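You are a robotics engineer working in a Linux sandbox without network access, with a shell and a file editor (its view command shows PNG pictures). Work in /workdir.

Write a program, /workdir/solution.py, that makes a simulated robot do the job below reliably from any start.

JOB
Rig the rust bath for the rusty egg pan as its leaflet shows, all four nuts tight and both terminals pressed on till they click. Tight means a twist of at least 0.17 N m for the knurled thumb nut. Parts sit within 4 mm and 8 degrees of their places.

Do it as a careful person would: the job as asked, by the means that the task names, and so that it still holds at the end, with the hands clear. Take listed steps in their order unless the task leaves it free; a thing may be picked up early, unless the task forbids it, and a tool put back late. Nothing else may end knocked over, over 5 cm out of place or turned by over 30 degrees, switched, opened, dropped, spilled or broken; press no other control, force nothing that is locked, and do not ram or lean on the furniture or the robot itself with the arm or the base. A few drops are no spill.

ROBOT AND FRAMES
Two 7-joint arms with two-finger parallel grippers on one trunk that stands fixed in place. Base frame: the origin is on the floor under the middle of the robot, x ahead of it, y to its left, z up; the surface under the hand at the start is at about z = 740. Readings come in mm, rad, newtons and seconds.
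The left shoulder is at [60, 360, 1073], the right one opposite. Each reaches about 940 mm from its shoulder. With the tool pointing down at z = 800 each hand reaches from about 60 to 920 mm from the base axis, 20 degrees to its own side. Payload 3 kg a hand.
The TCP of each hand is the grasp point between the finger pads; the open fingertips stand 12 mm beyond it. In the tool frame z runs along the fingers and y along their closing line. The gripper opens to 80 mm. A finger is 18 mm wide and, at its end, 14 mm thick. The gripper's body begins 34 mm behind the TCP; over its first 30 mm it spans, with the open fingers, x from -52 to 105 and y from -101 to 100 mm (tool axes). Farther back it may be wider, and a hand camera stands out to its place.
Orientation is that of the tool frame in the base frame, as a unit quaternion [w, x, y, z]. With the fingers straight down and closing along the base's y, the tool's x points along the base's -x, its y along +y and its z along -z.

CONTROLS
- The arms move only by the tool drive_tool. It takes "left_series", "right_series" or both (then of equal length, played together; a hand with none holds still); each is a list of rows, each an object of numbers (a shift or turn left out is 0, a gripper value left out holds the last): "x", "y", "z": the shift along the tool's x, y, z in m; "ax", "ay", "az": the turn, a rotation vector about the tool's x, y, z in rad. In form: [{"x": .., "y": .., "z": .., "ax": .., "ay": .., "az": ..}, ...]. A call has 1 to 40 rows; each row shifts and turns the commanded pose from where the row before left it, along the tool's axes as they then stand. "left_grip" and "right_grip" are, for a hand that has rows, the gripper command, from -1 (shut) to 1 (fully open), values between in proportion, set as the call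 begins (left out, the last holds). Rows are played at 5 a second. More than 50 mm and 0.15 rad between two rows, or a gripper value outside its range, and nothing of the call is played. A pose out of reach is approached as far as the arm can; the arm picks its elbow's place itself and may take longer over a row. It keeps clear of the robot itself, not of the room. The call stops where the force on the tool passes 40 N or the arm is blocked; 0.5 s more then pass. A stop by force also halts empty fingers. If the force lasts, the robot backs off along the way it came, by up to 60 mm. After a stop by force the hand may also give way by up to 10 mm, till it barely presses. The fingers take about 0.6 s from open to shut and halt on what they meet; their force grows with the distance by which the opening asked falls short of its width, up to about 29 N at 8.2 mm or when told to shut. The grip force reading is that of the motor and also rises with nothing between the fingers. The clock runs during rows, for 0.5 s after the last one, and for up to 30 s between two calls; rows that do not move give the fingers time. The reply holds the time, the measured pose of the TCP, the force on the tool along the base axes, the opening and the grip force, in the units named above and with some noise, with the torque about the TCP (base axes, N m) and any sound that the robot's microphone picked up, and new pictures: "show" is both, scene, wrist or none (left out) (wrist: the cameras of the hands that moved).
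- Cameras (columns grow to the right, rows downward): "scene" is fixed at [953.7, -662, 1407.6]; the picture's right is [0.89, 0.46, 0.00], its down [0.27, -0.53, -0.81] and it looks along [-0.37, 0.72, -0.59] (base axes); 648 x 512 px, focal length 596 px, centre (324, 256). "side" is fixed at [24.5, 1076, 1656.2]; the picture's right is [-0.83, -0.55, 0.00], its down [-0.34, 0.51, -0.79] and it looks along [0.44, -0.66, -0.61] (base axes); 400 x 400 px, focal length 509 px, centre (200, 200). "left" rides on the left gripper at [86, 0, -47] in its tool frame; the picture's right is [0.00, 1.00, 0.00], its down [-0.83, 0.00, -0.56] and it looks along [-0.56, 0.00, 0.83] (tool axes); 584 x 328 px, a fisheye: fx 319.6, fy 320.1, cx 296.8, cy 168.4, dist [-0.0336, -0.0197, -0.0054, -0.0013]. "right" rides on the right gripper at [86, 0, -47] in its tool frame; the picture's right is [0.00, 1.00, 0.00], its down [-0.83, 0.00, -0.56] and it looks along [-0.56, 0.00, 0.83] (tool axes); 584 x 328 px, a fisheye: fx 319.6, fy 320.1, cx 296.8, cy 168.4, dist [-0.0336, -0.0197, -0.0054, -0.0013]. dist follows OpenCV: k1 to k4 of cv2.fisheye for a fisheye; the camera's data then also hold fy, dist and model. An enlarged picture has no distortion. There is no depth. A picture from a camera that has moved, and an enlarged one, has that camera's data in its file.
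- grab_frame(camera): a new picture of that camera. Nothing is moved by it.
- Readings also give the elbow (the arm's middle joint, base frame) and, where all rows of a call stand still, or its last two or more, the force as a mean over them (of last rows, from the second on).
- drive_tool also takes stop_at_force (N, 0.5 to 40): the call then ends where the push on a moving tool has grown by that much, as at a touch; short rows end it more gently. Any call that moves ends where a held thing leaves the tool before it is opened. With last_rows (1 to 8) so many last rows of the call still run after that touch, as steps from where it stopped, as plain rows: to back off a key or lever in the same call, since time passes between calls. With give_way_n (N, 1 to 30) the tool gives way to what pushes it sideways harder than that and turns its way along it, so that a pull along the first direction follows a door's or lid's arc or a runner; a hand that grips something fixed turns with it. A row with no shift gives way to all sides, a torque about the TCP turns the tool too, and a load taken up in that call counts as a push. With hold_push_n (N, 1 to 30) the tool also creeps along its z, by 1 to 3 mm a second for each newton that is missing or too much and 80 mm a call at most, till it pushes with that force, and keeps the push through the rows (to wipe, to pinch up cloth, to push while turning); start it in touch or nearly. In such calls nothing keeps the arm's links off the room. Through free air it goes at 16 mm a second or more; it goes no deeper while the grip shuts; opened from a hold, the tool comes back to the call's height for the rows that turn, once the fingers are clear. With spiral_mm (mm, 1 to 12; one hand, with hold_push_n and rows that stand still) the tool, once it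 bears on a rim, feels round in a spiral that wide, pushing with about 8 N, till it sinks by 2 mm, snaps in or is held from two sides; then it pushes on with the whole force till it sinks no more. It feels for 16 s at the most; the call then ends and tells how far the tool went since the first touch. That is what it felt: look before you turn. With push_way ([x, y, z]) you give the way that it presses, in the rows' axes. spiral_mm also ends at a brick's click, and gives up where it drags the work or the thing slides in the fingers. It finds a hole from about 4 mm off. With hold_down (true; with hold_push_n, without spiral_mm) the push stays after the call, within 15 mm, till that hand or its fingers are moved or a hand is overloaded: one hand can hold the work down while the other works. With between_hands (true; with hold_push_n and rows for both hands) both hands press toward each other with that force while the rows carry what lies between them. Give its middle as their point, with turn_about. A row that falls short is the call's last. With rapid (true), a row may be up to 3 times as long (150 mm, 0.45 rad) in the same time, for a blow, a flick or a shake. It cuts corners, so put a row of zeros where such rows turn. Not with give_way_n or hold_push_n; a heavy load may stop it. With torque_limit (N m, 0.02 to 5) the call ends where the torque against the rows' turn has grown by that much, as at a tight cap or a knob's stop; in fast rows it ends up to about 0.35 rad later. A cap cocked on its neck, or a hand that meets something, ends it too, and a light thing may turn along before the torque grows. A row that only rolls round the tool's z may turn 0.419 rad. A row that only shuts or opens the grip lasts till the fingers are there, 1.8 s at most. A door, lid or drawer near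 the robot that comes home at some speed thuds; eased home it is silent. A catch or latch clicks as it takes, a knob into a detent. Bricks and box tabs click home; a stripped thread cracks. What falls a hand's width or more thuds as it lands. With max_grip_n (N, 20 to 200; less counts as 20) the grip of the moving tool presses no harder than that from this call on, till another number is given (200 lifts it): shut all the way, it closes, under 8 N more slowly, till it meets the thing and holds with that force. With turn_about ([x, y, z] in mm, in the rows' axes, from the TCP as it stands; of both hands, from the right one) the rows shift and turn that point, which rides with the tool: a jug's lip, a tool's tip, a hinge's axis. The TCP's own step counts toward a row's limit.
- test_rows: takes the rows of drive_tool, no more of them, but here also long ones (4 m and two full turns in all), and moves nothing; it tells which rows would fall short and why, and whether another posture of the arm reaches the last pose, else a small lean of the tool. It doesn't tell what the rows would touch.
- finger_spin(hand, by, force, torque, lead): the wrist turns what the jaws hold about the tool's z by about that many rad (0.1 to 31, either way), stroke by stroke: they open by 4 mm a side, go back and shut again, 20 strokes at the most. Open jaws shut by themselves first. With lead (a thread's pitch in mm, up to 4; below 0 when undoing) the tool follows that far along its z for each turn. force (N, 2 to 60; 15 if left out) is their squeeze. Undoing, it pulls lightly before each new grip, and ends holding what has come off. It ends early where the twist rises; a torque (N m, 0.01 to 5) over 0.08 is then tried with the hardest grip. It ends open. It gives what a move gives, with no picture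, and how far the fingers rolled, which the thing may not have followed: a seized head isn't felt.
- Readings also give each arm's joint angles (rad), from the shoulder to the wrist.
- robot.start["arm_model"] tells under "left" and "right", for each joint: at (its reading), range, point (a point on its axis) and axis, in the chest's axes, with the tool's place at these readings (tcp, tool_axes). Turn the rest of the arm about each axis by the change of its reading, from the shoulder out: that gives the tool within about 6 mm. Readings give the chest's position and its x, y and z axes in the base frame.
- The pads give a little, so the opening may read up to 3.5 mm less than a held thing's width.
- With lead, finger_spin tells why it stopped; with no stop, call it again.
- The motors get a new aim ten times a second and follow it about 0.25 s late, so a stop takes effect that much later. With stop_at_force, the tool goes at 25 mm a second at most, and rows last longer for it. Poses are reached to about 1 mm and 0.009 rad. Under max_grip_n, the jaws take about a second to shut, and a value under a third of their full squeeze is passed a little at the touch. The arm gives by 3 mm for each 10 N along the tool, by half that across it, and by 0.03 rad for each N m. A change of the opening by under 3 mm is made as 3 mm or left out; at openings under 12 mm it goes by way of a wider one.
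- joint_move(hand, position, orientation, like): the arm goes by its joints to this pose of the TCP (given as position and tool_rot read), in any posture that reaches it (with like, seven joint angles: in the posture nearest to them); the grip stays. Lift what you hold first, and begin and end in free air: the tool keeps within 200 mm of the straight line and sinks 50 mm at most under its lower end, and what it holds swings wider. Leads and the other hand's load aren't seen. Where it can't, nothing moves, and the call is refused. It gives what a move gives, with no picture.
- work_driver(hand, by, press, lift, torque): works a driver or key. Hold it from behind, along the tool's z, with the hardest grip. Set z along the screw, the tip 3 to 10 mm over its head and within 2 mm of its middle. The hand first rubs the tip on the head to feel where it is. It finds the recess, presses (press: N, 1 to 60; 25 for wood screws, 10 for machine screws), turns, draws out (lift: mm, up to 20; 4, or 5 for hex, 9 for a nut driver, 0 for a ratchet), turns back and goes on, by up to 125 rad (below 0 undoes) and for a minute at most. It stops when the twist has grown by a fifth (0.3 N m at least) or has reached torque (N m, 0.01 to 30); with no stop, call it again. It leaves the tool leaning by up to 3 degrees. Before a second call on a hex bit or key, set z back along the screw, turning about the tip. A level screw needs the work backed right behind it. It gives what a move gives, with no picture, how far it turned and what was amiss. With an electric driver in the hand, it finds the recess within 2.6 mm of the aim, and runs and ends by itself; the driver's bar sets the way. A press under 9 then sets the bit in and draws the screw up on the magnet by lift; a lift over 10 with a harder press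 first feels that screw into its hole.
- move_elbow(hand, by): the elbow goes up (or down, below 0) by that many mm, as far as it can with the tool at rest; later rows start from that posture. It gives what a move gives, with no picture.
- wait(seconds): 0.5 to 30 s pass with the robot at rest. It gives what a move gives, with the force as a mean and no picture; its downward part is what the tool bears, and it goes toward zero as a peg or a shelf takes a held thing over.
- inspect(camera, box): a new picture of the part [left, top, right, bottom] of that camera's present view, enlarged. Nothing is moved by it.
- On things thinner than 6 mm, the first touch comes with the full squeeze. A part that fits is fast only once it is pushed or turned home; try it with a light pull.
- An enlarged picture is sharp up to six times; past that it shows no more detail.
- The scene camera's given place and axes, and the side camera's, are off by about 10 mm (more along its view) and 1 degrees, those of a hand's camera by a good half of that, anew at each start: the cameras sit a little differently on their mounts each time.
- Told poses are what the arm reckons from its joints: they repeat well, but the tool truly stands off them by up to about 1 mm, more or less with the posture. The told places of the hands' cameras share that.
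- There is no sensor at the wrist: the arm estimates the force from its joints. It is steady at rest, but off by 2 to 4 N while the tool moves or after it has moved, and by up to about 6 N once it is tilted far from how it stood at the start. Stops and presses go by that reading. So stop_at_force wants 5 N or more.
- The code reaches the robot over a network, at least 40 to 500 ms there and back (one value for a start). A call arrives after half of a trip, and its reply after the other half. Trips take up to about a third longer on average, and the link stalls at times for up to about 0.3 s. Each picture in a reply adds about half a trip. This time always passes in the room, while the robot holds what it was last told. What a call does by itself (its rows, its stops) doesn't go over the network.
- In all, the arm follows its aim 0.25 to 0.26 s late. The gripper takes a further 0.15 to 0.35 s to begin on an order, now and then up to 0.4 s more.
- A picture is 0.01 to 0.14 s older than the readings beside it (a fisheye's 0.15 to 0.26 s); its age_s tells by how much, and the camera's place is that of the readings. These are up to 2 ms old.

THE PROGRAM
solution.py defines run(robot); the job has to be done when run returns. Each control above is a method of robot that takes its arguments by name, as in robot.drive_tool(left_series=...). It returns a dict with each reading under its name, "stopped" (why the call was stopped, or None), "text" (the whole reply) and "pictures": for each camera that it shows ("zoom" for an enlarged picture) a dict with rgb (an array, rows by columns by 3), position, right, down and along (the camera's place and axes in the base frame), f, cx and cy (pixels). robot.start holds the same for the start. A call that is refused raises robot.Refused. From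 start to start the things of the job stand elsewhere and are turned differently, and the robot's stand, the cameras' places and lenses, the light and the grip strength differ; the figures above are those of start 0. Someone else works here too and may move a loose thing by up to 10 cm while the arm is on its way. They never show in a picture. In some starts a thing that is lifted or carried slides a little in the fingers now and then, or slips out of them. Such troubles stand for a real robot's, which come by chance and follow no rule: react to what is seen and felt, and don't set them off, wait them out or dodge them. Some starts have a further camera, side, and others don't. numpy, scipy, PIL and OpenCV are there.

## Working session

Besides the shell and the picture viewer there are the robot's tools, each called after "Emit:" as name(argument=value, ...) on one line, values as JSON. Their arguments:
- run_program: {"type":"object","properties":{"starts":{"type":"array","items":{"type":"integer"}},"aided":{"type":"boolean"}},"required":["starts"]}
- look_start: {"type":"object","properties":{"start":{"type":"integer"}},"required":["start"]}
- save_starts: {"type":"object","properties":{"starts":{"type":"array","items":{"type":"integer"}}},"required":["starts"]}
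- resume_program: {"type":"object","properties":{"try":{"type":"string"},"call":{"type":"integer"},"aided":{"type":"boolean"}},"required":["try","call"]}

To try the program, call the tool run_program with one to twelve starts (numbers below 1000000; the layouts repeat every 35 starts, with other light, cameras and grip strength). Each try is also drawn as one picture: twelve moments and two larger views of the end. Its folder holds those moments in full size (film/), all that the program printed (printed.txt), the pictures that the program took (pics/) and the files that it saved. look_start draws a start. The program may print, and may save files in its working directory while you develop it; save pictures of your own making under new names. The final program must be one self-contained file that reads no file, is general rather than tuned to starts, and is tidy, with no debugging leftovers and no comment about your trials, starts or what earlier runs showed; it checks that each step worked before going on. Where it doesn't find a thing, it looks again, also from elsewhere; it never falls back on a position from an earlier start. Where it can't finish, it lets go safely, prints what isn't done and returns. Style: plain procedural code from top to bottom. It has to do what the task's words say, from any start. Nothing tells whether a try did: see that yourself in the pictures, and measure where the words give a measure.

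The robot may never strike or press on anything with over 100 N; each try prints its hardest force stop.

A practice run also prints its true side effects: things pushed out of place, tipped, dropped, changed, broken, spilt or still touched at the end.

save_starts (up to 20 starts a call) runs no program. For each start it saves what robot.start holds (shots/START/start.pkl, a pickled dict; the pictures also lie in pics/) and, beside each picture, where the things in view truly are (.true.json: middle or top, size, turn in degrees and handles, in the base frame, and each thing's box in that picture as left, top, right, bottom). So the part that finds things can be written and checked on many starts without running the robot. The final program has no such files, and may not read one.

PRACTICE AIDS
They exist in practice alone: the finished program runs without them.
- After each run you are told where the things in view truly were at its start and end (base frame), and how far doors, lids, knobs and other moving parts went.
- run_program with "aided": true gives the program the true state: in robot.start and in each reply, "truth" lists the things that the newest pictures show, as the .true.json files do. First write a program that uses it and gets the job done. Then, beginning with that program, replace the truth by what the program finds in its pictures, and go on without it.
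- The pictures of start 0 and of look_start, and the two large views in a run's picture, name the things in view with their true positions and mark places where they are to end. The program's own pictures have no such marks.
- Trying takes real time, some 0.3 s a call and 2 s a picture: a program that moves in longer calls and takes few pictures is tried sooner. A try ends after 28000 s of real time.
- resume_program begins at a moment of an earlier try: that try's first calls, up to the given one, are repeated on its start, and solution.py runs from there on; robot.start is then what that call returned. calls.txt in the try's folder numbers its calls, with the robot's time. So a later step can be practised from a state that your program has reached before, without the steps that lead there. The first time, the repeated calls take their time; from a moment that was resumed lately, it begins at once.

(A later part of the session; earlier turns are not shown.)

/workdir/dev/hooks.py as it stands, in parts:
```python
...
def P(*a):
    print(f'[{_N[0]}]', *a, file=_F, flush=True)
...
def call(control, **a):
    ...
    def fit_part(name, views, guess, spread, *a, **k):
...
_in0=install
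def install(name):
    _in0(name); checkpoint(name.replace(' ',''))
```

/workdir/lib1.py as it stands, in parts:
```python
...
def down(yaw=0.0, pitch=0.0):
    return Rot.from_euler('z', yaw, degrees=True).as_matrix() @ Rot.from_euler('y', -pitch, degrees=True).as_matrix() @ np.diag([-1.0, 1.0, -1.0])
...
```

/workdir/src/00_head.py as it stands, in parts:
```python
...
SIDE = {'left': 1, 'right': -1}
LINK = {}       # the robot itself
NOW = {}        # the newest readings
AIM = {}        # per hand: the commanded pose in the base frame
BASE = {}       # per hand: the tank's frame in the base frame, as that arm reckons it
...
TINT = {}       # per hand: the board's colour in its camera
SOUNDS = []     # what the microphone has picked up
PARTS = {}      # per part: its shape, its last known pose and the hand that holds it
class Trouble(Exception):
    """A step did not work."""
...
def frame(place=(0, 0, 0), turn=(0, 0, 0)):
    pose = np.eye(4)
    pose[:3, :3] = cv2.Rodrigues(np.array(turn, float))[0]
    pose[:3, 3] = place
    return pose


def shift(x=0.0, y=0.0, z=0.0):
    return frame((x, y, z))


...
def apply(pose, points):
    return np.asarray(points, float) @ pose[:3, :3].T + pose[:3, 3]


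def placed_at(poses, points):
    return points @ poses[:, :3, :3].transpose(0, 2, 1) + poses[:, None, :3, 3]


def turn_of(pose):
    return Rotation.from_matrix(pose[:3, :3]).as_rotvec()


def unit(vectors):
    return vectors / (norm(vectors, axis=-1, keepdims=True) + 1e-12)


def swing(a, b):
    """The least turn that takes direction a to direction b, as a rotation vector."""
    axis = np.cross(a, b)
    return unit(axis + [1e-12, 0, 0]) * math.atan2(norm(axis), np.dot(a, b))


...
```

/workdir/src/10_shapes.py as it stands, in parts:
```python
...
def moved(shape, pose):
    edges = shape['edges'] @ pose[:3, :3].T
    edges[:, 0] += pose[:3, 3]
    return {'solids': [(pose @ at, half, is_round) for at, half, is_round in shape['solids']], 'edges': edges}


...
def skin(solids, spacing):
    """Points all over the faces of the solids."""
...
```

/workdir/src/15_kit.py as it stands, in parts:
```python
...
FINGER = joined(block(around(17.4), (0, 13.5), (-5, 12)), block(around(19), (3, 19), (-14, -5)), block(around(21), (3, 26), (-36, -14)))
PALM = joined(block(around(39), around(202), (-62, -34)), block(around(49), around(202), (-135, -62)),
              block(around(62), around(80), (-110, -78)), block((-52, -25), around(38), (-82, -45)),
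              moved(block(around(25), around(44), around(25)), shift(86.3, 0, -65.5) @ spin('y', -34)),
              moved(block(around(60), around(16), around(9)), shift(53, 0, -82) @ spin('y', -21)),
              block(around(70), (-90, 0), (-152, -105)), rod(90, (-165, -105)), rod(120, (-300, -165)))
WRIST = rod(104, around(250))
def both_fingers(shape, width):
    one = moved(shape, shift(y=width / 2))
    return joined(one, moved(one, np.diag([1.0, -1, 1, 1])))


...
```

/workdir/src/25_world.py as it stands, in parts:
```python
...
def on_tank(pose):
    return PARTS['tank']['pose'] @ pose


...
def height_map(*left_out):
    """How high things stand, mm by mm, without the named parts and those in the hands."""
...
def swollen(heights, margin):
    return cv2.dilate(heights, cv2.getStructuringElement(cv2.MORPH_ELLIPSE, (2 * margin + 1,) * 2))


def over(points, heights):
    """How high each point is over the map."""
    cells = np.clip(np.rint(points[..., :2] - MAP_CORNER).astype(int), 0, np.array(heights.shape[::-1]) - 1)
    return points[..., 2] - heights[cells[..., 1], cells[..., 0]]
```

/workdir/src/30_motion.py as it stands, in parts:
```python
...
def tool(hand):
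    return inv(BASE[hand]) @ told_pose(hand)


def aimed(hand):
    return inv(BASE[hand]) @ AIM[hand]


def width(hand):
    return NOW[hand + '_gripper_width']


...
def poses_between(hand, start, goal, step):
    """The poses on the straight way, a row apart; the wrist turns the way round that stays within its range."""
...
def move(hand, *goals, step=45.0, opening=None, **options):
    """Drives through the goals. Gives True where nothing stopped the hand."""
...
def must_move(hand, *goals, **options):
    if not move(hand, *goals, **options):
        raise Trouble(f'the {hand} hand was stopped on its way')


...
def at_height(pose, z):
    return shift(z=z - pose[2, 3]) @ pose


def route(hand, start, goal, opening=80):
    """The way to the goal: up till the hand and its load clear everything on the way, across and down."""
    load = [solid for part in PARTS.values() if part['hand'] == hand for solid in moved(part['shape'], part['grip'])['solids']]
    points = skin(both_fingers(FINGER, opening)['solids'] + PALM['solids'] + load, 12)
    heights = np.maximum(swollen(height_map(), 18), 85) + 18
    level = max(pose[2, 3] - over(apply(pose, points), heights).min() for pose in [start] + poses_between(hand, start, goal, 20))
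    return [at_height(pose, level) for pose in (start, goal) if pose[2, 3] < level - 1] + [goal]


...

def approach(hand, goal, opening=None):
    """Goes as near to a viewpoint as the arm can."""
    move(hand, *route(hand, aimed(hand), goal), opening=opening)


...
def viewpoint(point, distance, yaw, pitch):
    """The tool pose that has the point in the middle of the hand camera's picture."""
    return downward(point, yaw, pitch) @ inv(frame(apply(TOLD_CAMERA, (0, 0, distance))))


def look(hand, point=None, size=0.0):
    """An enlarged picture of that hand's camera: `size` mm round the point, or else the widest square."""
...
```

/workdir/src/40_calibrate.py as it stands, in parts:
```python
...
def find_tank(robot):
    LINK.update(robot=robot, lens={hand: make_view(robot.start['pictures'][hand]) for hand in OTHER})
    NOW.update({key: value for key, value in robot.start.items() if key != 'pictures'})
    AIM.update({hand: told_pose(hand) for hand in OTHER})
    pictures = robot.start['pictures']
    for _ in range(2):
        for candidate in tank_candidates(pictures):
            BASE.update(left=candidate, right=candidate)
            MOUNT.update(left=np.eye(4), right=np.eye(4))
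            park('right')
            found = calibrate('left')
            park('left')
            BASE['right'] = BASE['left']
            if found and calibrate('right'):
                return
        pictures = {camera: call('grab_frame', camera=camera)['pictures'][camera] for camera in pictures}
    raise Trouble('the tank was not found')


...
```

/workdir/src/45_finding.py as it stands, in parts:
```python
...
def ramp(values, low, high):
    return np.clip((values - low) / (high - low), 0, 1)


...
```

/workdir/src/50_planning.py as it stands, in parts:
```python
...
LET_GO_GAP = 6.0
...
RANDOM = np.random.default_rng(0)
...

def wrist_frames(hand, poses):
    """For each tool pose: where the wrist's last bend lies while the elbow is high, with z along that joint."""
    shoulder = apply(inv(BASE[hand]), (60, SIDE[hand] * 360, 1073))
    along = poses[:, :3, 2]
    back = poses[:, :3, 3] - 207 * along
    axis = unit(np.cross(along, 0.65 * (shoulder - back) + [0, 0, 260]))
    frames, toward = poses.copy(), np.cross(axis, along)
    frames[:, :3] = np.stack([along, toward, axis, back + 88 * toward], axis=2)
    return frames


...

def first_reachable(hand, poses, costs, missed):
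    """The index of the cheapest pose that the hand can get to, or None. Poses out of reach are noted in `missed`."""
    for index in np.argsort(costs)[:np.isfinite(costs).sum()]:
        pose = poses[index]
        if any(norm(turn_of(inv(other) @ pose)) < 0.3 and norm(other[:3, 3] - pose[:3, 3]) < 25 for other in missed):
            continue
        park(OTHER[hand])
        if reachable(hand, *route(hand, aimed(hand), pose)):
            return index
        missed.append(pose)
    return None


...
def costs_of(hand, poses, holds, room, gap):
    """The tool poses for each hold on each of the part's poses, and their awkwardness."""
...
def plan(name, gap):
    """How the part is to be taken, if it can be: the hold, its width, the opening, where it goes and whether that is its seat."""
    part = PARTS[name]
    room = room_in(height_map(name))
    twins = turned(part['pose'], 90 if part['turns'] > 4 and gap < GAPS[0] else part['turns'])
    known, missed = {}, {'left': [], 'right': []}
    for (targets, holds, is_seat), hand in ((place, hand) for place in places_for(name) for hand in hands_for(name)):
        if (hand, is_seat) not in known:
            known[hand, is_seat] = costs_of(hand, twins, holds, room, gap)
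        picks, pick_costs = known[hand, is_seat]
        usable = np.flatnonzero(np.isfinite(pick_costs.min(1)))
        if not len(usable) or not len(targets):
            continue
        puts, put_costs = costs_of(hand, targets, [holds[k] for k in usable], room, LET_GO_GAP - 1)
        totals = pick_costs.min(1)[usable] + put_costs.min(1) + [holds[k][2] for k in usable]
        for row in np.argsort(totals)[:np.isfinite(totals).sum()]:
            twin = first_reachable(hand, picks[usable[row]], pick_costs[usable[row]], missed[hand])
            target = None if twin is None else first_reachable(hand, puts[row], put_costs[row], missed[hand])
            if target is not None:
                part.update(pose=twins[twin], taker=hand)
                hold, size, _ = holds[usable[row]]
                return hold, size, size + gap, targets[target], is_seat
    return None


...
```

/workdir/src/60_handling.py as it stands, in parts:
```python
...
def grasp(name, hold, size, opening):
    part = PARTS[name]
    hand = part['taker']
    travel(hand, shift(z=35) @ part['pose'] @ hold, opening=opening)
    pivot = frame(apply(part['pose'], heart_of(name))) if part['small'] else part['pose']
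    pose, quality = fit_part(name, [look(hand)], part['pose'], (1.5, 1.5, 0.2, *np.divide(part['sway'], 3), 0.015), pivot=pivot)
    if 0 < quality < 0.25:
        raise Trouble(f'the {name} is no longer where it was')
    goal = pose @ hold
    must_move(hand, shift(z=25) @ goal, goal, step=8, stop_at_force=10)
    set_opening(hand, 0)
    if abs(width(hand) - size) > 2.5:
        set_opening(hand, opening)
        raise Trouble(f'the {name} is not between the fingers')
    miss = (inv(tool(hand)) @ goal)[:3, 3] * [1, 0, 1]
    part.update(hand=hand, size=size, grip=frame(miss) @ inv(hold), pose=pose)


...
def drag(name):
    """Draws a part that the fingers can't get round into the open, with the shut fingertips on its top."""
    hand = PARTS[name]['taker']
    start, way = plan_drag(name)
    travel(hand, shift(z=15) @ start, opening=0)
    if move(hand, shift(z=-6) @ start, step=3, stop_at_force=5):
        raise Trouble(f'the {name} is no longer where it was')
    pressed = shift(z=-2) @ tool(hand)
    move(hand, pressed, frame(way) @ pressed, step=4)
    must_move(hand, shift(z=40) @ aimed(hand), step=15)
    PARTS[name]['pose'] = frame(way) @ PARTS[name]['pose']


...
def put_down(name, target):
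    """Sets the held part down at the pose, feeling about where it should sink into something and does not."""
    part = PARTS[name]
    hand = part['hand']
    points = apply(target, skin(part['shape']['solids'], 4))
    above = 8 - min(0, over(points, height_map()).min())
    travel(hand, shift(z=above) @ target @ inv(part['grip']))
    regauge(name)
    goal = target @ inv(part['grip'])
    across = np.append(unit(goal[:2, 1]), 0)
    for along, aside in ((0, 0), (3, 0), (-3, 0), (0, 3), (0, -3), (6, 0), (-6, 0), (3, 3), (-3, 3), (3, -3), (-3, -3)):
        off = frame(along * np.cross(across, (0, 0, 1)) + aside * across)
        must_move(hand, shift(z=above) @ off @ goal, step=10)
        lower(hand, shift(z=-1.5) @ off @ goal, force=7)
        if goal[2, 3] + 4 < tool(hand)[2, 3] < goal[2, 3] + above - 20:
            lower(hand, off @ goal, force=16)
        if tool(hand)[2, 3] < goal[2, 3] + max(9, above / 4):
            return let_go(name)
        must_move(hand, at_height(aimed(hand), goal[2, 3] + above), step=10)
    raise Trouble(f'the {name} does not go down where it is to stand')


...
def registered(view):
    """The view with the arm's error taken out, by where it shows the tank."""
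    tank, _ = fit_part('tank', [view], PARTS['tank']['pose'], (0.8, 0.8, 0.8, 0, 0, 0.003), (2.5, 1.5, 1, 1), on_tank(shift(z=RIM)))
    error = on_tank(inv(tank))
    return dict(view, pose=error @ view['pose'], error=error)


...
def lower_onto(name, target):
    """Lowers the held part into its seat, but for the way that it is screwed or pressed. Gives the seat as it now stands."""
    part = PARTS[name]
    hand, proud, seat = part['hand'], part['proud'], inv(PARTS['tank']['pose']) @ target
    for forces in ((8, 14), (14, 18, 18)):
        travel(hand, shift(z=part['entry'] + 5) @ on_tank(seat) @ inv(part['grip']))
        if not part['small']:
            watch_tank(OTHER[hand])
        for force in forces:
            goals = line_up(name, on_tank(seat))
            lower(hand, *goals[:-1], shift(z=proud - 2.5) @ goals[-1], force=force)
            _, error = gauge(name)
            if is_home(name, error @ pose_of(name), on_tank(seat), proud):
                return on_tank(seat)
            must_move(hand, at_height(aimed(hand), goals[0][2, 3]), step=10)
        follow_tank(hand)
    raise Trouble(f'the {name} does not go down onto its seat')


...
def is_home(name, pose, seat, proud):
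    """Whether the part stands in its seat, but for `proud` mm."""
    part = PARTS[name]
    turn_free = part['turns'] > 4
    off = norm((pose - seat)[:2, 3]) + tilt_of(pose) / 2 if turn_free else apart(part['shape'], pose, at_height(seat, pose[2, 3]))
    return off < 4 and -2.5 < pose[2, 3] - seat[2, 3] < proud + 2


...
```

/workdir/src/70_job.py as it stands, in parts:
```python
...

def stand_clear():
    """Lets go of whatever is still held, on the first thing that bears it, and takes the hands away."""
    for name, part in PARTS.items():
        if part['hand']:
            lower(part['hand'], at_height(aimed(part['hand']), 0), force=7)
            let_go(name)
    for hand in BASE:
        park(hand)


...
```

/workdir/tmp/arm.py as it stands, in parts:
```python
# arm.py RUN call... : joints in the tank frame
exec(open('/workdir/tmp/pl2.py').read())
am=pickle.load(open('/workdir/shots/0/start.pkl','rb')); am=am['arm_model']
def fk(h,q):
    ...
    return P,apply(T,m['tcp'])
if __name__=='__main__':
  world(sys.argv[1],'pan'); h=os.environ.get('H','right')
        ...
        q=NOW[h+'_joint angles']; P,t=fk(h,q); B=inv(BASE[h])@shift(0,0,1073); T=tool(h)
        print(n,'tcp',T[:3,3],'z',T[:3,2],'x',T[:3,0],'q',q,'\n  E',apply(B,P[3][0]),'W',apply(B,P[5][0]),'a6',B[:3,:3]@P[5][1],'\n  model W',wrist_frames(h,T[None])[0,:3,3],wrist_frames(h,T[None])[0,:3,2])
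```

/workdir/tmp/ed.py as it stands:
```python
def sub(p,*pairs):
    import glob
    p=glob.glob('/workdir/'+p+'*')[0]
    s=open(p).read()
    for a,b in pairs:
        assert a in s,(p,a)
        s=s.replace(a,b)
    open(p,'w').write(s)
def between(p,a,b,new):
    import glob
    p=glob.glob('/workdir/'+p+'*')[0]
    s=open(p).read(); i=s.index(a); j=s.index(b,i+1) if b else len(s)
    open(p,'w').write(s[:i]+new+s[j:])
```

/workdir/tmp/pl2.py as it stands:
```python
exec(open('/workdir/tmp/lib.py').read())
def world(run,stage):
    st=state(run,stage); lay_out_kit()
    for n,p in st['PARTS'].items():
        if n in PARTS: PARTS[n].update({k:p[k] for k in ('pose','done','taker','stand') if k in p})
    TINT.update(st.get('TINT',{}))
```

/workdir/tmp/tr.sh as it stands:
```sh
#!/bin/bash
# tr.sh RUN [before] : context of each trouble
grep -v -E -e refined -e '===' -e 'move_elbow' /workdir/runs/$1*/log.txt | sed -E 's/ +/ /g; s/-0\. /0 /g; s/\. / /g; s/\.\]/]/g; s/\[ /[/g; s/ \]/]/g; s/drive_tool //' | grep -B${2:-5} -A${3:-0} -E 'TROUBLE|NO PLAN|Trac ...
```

```bash
cd /workdir && cat > tmp/p.py <<'E'
exec(open('/workdir/tmp/ed.py').read())
sub('src/00',("""SOUNDS = [] ""","""AWKWARD = {'left': [], 'right': []}     # per hand: poses that it failed to get to
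SOUNDS = [] """))
between('src/30','def route(','def approach','''def wrist_is_clear(hand, goal):
    """Whether the wrist, as it is bent now, stays off everything when the hand is shifted to the goal."""
    model, pose = LINK['robot'].start['arm_model'][hand], np.eye(4)
    for point, axis, at, angle in list(zip(model['point'], model['axis'], model['at'], NOW[hand + '_joint angles']))[:5]:
        pose = pose @ frame(point, np.multiply(axis, angle - at)) @ inv(frame(point))
    wrist = inv(BASE[hand]) @ frame(NOW['chest position']) @ pose @ frame(model['point'][5], swing((0, 0, 1), model['axis'][5]))
    return over(apply(wrist, skin(WRIST['solids'], 15)) + (goal - tool(hand))[:3, 3], swollen(height_map(), 3)).min() > 0


def route(hand, start, goal):
    """The way to the goal: up till the hand and its load clear everything on the way, across and down."""
    load = [solid for part in PARTS.values() if part['hand'] == hand for solid in moved(part['shape'], part['grip'])['solids']]
    points = skin(both_fingers(FINGER, 80)['solids'] + PALM['solids'] + load, 12)
    heights = np.maximum(swollen(height_map(), 18), 85) + 18
    level = max(pose[2, 3] - over(apply(pose, points), heights).min() for pose in [start] + poses_between(hand, start, goal, 20))
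    return [at_height(pose, level) for pose in (start, goal) if pose[2, 3] < level - 1] + [goal]


def travel(hand, goal, opening=None, above=0.0):
    """Goes to a pose `above` mm over the goal, slowly and ready to stop where the hand comes down near something."""
    end = shift(z=above) @ goal
    points = apply(end, skin(both_fingers(FINGER, opening or width(hand))['solids'] + PALM['solids'], 10))
    wary = 6 - over(points, swollen(height_map(), 9)).min()
    way = route(hand, aimed(hand), shift(z=max(wary, 0)) @ end)
    descent = [way.pop()] if goal[2, 3] < 130 and len(way) > 1 and norm((way[-1] - way[-2])[:2]) < 1e-6 else []
    arrived = move(hand, *way, opening=opening)
    if arrived and not wrist_is_clear(hand, goal):
        call('move_elbow', hand=hand, by=300)
    if not (arrived and wrist_is_clear(hand, goal) and move(hand, *descent)):
        AWKWARD[hand].append(goal)
        raise Trouble(f'the {hand} arm does not get to where it is wanted')
    if wary > 0:
        must_move(hand, end, step=6, stop_at_force=12)


''')
sub('src/40',("    NOW.update({key: value for key, value in robot.start.items() if key != 'pictures'})\n    AIM","    NOW.update({key: value for key, value in robot.start.items() if key != 'pictures'})\n    AIM"))
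between('src/50','def wrist_frames','def first_reachable','''def wrist_frames(shoulder, poses):
    """For each tool pose: where the wrist's last bend lies while the elbow is high, with z along that joint."""
    along = poses[:, :3, 2]
    back = poses[:, :3, 3] - 207 * along
    axis = unit(np.cross(along, 0.65 * (shoulder - back) + [0, 0, 260]))
    frames, toward = poses.copy(), np.cross(axis, along)
    frames[:, :3] = np.stack([along, toward, axis, back + 88 * toward], axis=2)
    return frames


def awkwardness(hand, poses, openings, room):
    """For each tool pose: how it strains the arm and how near the hand comes to things; infinite where it can't be."""
    shoulder = apply(inv(BASE[hand]), (60, SIDE[hand] * 360, 1073))
    wrists = wrist_frames(shoulder, poses)
    lean, roll = np.degrees(np.arccos(np.clip(-poses[:, 2, 2], -1, 1))), np.abs(poses[:, 2, 1])
    yaw = np.arctan2(-poses[:, 0, 1], poses[:, 1, 1]) + SIDE[hand] * math.radians(60)
    outward = (poses[:, :2, 2] * unit(poses[:, :2, 3] - shoulder[:2])).sum(1)
    costs = (lean / 45) ** 2 + 4 * roll - 0.3 * np.cos(yaw) + 2 * ramp(outward, 0.2, 0.7) + RANDOM.uniform(0.3, 0.4, len(poses))
    costs[(lean > 92) | (roll > 0.25) | (outward > 0.58) | (norm(wrists[:, :3, 3] - shoulder, axis=1) > 704)] = np.inf
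    fingers = [solid for size in openings for solid in both_fingers(FINGER, size)['solids']]
    bodies = (poses, skin(fingers, 6), 0), (poses, skin(PALM['solids'], 13), 3), (wrists, skin(WRIST['solids'], 25), 3)
    for frames, points, extra in bodies if room else ():
        for some in np.array_split(np.flatnonzero(np.isfinite(costs)), len(poses) // 500 + 1):
            placed = placed_at(frames[some], points)
            for margin, above, fine in ((2, 1, np.inf), (4, 1.8, 1.5), (8, 2.4, 0.6)):
                costs[some] += np.where(over(placed, room[margin + extra]).min(1) < above + extra, fine, 0)
    return costs


''')
sub('src/50',("""        if any(norm(turn_of(inv(other) @ pose)) < 0.3 and norm(other[:3, 3] - pose[:3, 3]) < 25 for other in missed):
""","""        if any(norm(turn_of(inv(other) @ pose)) < 0.3 and norm((other - pose)[:3, 3]) < 25 for other in missed + AWKWARD[hand]):
"""),
("costs_of(hand, targets, [holds[k] for k in usable], room, LET_GO_GAP - 1)","costs_of(hand, targets, [holds[k] for k in usable], None if is_seat else room, LET_GO_GAP - 1)"))
sub('src/60',("travel(hand, shift(z=35) @ part['pose'] @ hold, opening=opening)","travel(hand, part['pose'] @ hold, opening, above=35)"),
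("travel(hand, shift(z=15) @ start, opening=0)","travel(hand, start, opening=0, above=15)"),
("travel(hand, shift(z=above) @ target @ inv(part['grip']))","travel(hand, target @ inv(part['grip']), above=above)"),
("travel(hand, shift(z=part['entry'] + 5) @ on_tank(seat) @ inv(part['grip']))","travel(hand, on_tank(seat) @ inv(part['grip']), above=part['entry'] + 5)"))
sub('src/70',("""def stand_clear""","""def check_rig():
    \"\"\"Looks the finished rig over from two sides.\"\"\"
    views = []
    for yaw in (40, 130):
        approach('right', on_tank(viewpoint((0, 0, 140), 330, yaw, -5)), opening=80)
        views.append(registered(look('right')))
    for name, part in PARTS.items():
        if part['small'] or 'link' in name:
            pose, quality = fit_part(name, views, part['pose'], (1.5, 1.5, 1, 0.02, 0.02, 0.02))
            part['done'] = quality > 0.2 and is_home(name, pose, part['pose'], 0)


def stand_clear"""),("""            install(name)
    except""","""            install(name)
        check_rig()
    except"""))
sub('tmp/arm',("wrist_frames(h,T[None])[0,:3,3],wrist_frames(h,T[None])[0,:3,2])","wrist_frames(apply(B,P[0][0]),T[None])[0,:3,3],wrist_is_clear(h,T))"),("if __name__","import types; LINK['robot']=types.SimpleNamespace(start=dict(arm_model=am))\nif __name__"))
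E
python3 tmp/p.py;  python3 tmp/arm.py 024_start43 238 240 242 | grep model; python3 tmp/arm.py 023_start0 272 290 291 534 | grep model; grep -n "robot.start" dev/hooks.py | head -3
```

```text
  model W [ -77.32 -391.38  305.89] True
  model W [ -52.65 -435.11  233.56] False
  model W [ -51.1  -434.83  228.35] False
  model W [-127.18 -270.02  222.7 ] True
  model W [ -14.51 -209.37  294.73] True
  model W [ -13.29 -209.79  263.76] True
  model W [111.61 -99.77 236.9 ] True
59:    NOW.update({k: v for k, v in robot.start.items() if k != 'pictures'})
```

```bash
cd /workdir && ./build.py dev ovq=0.3 ovs=0
```

```text
(no output)
```

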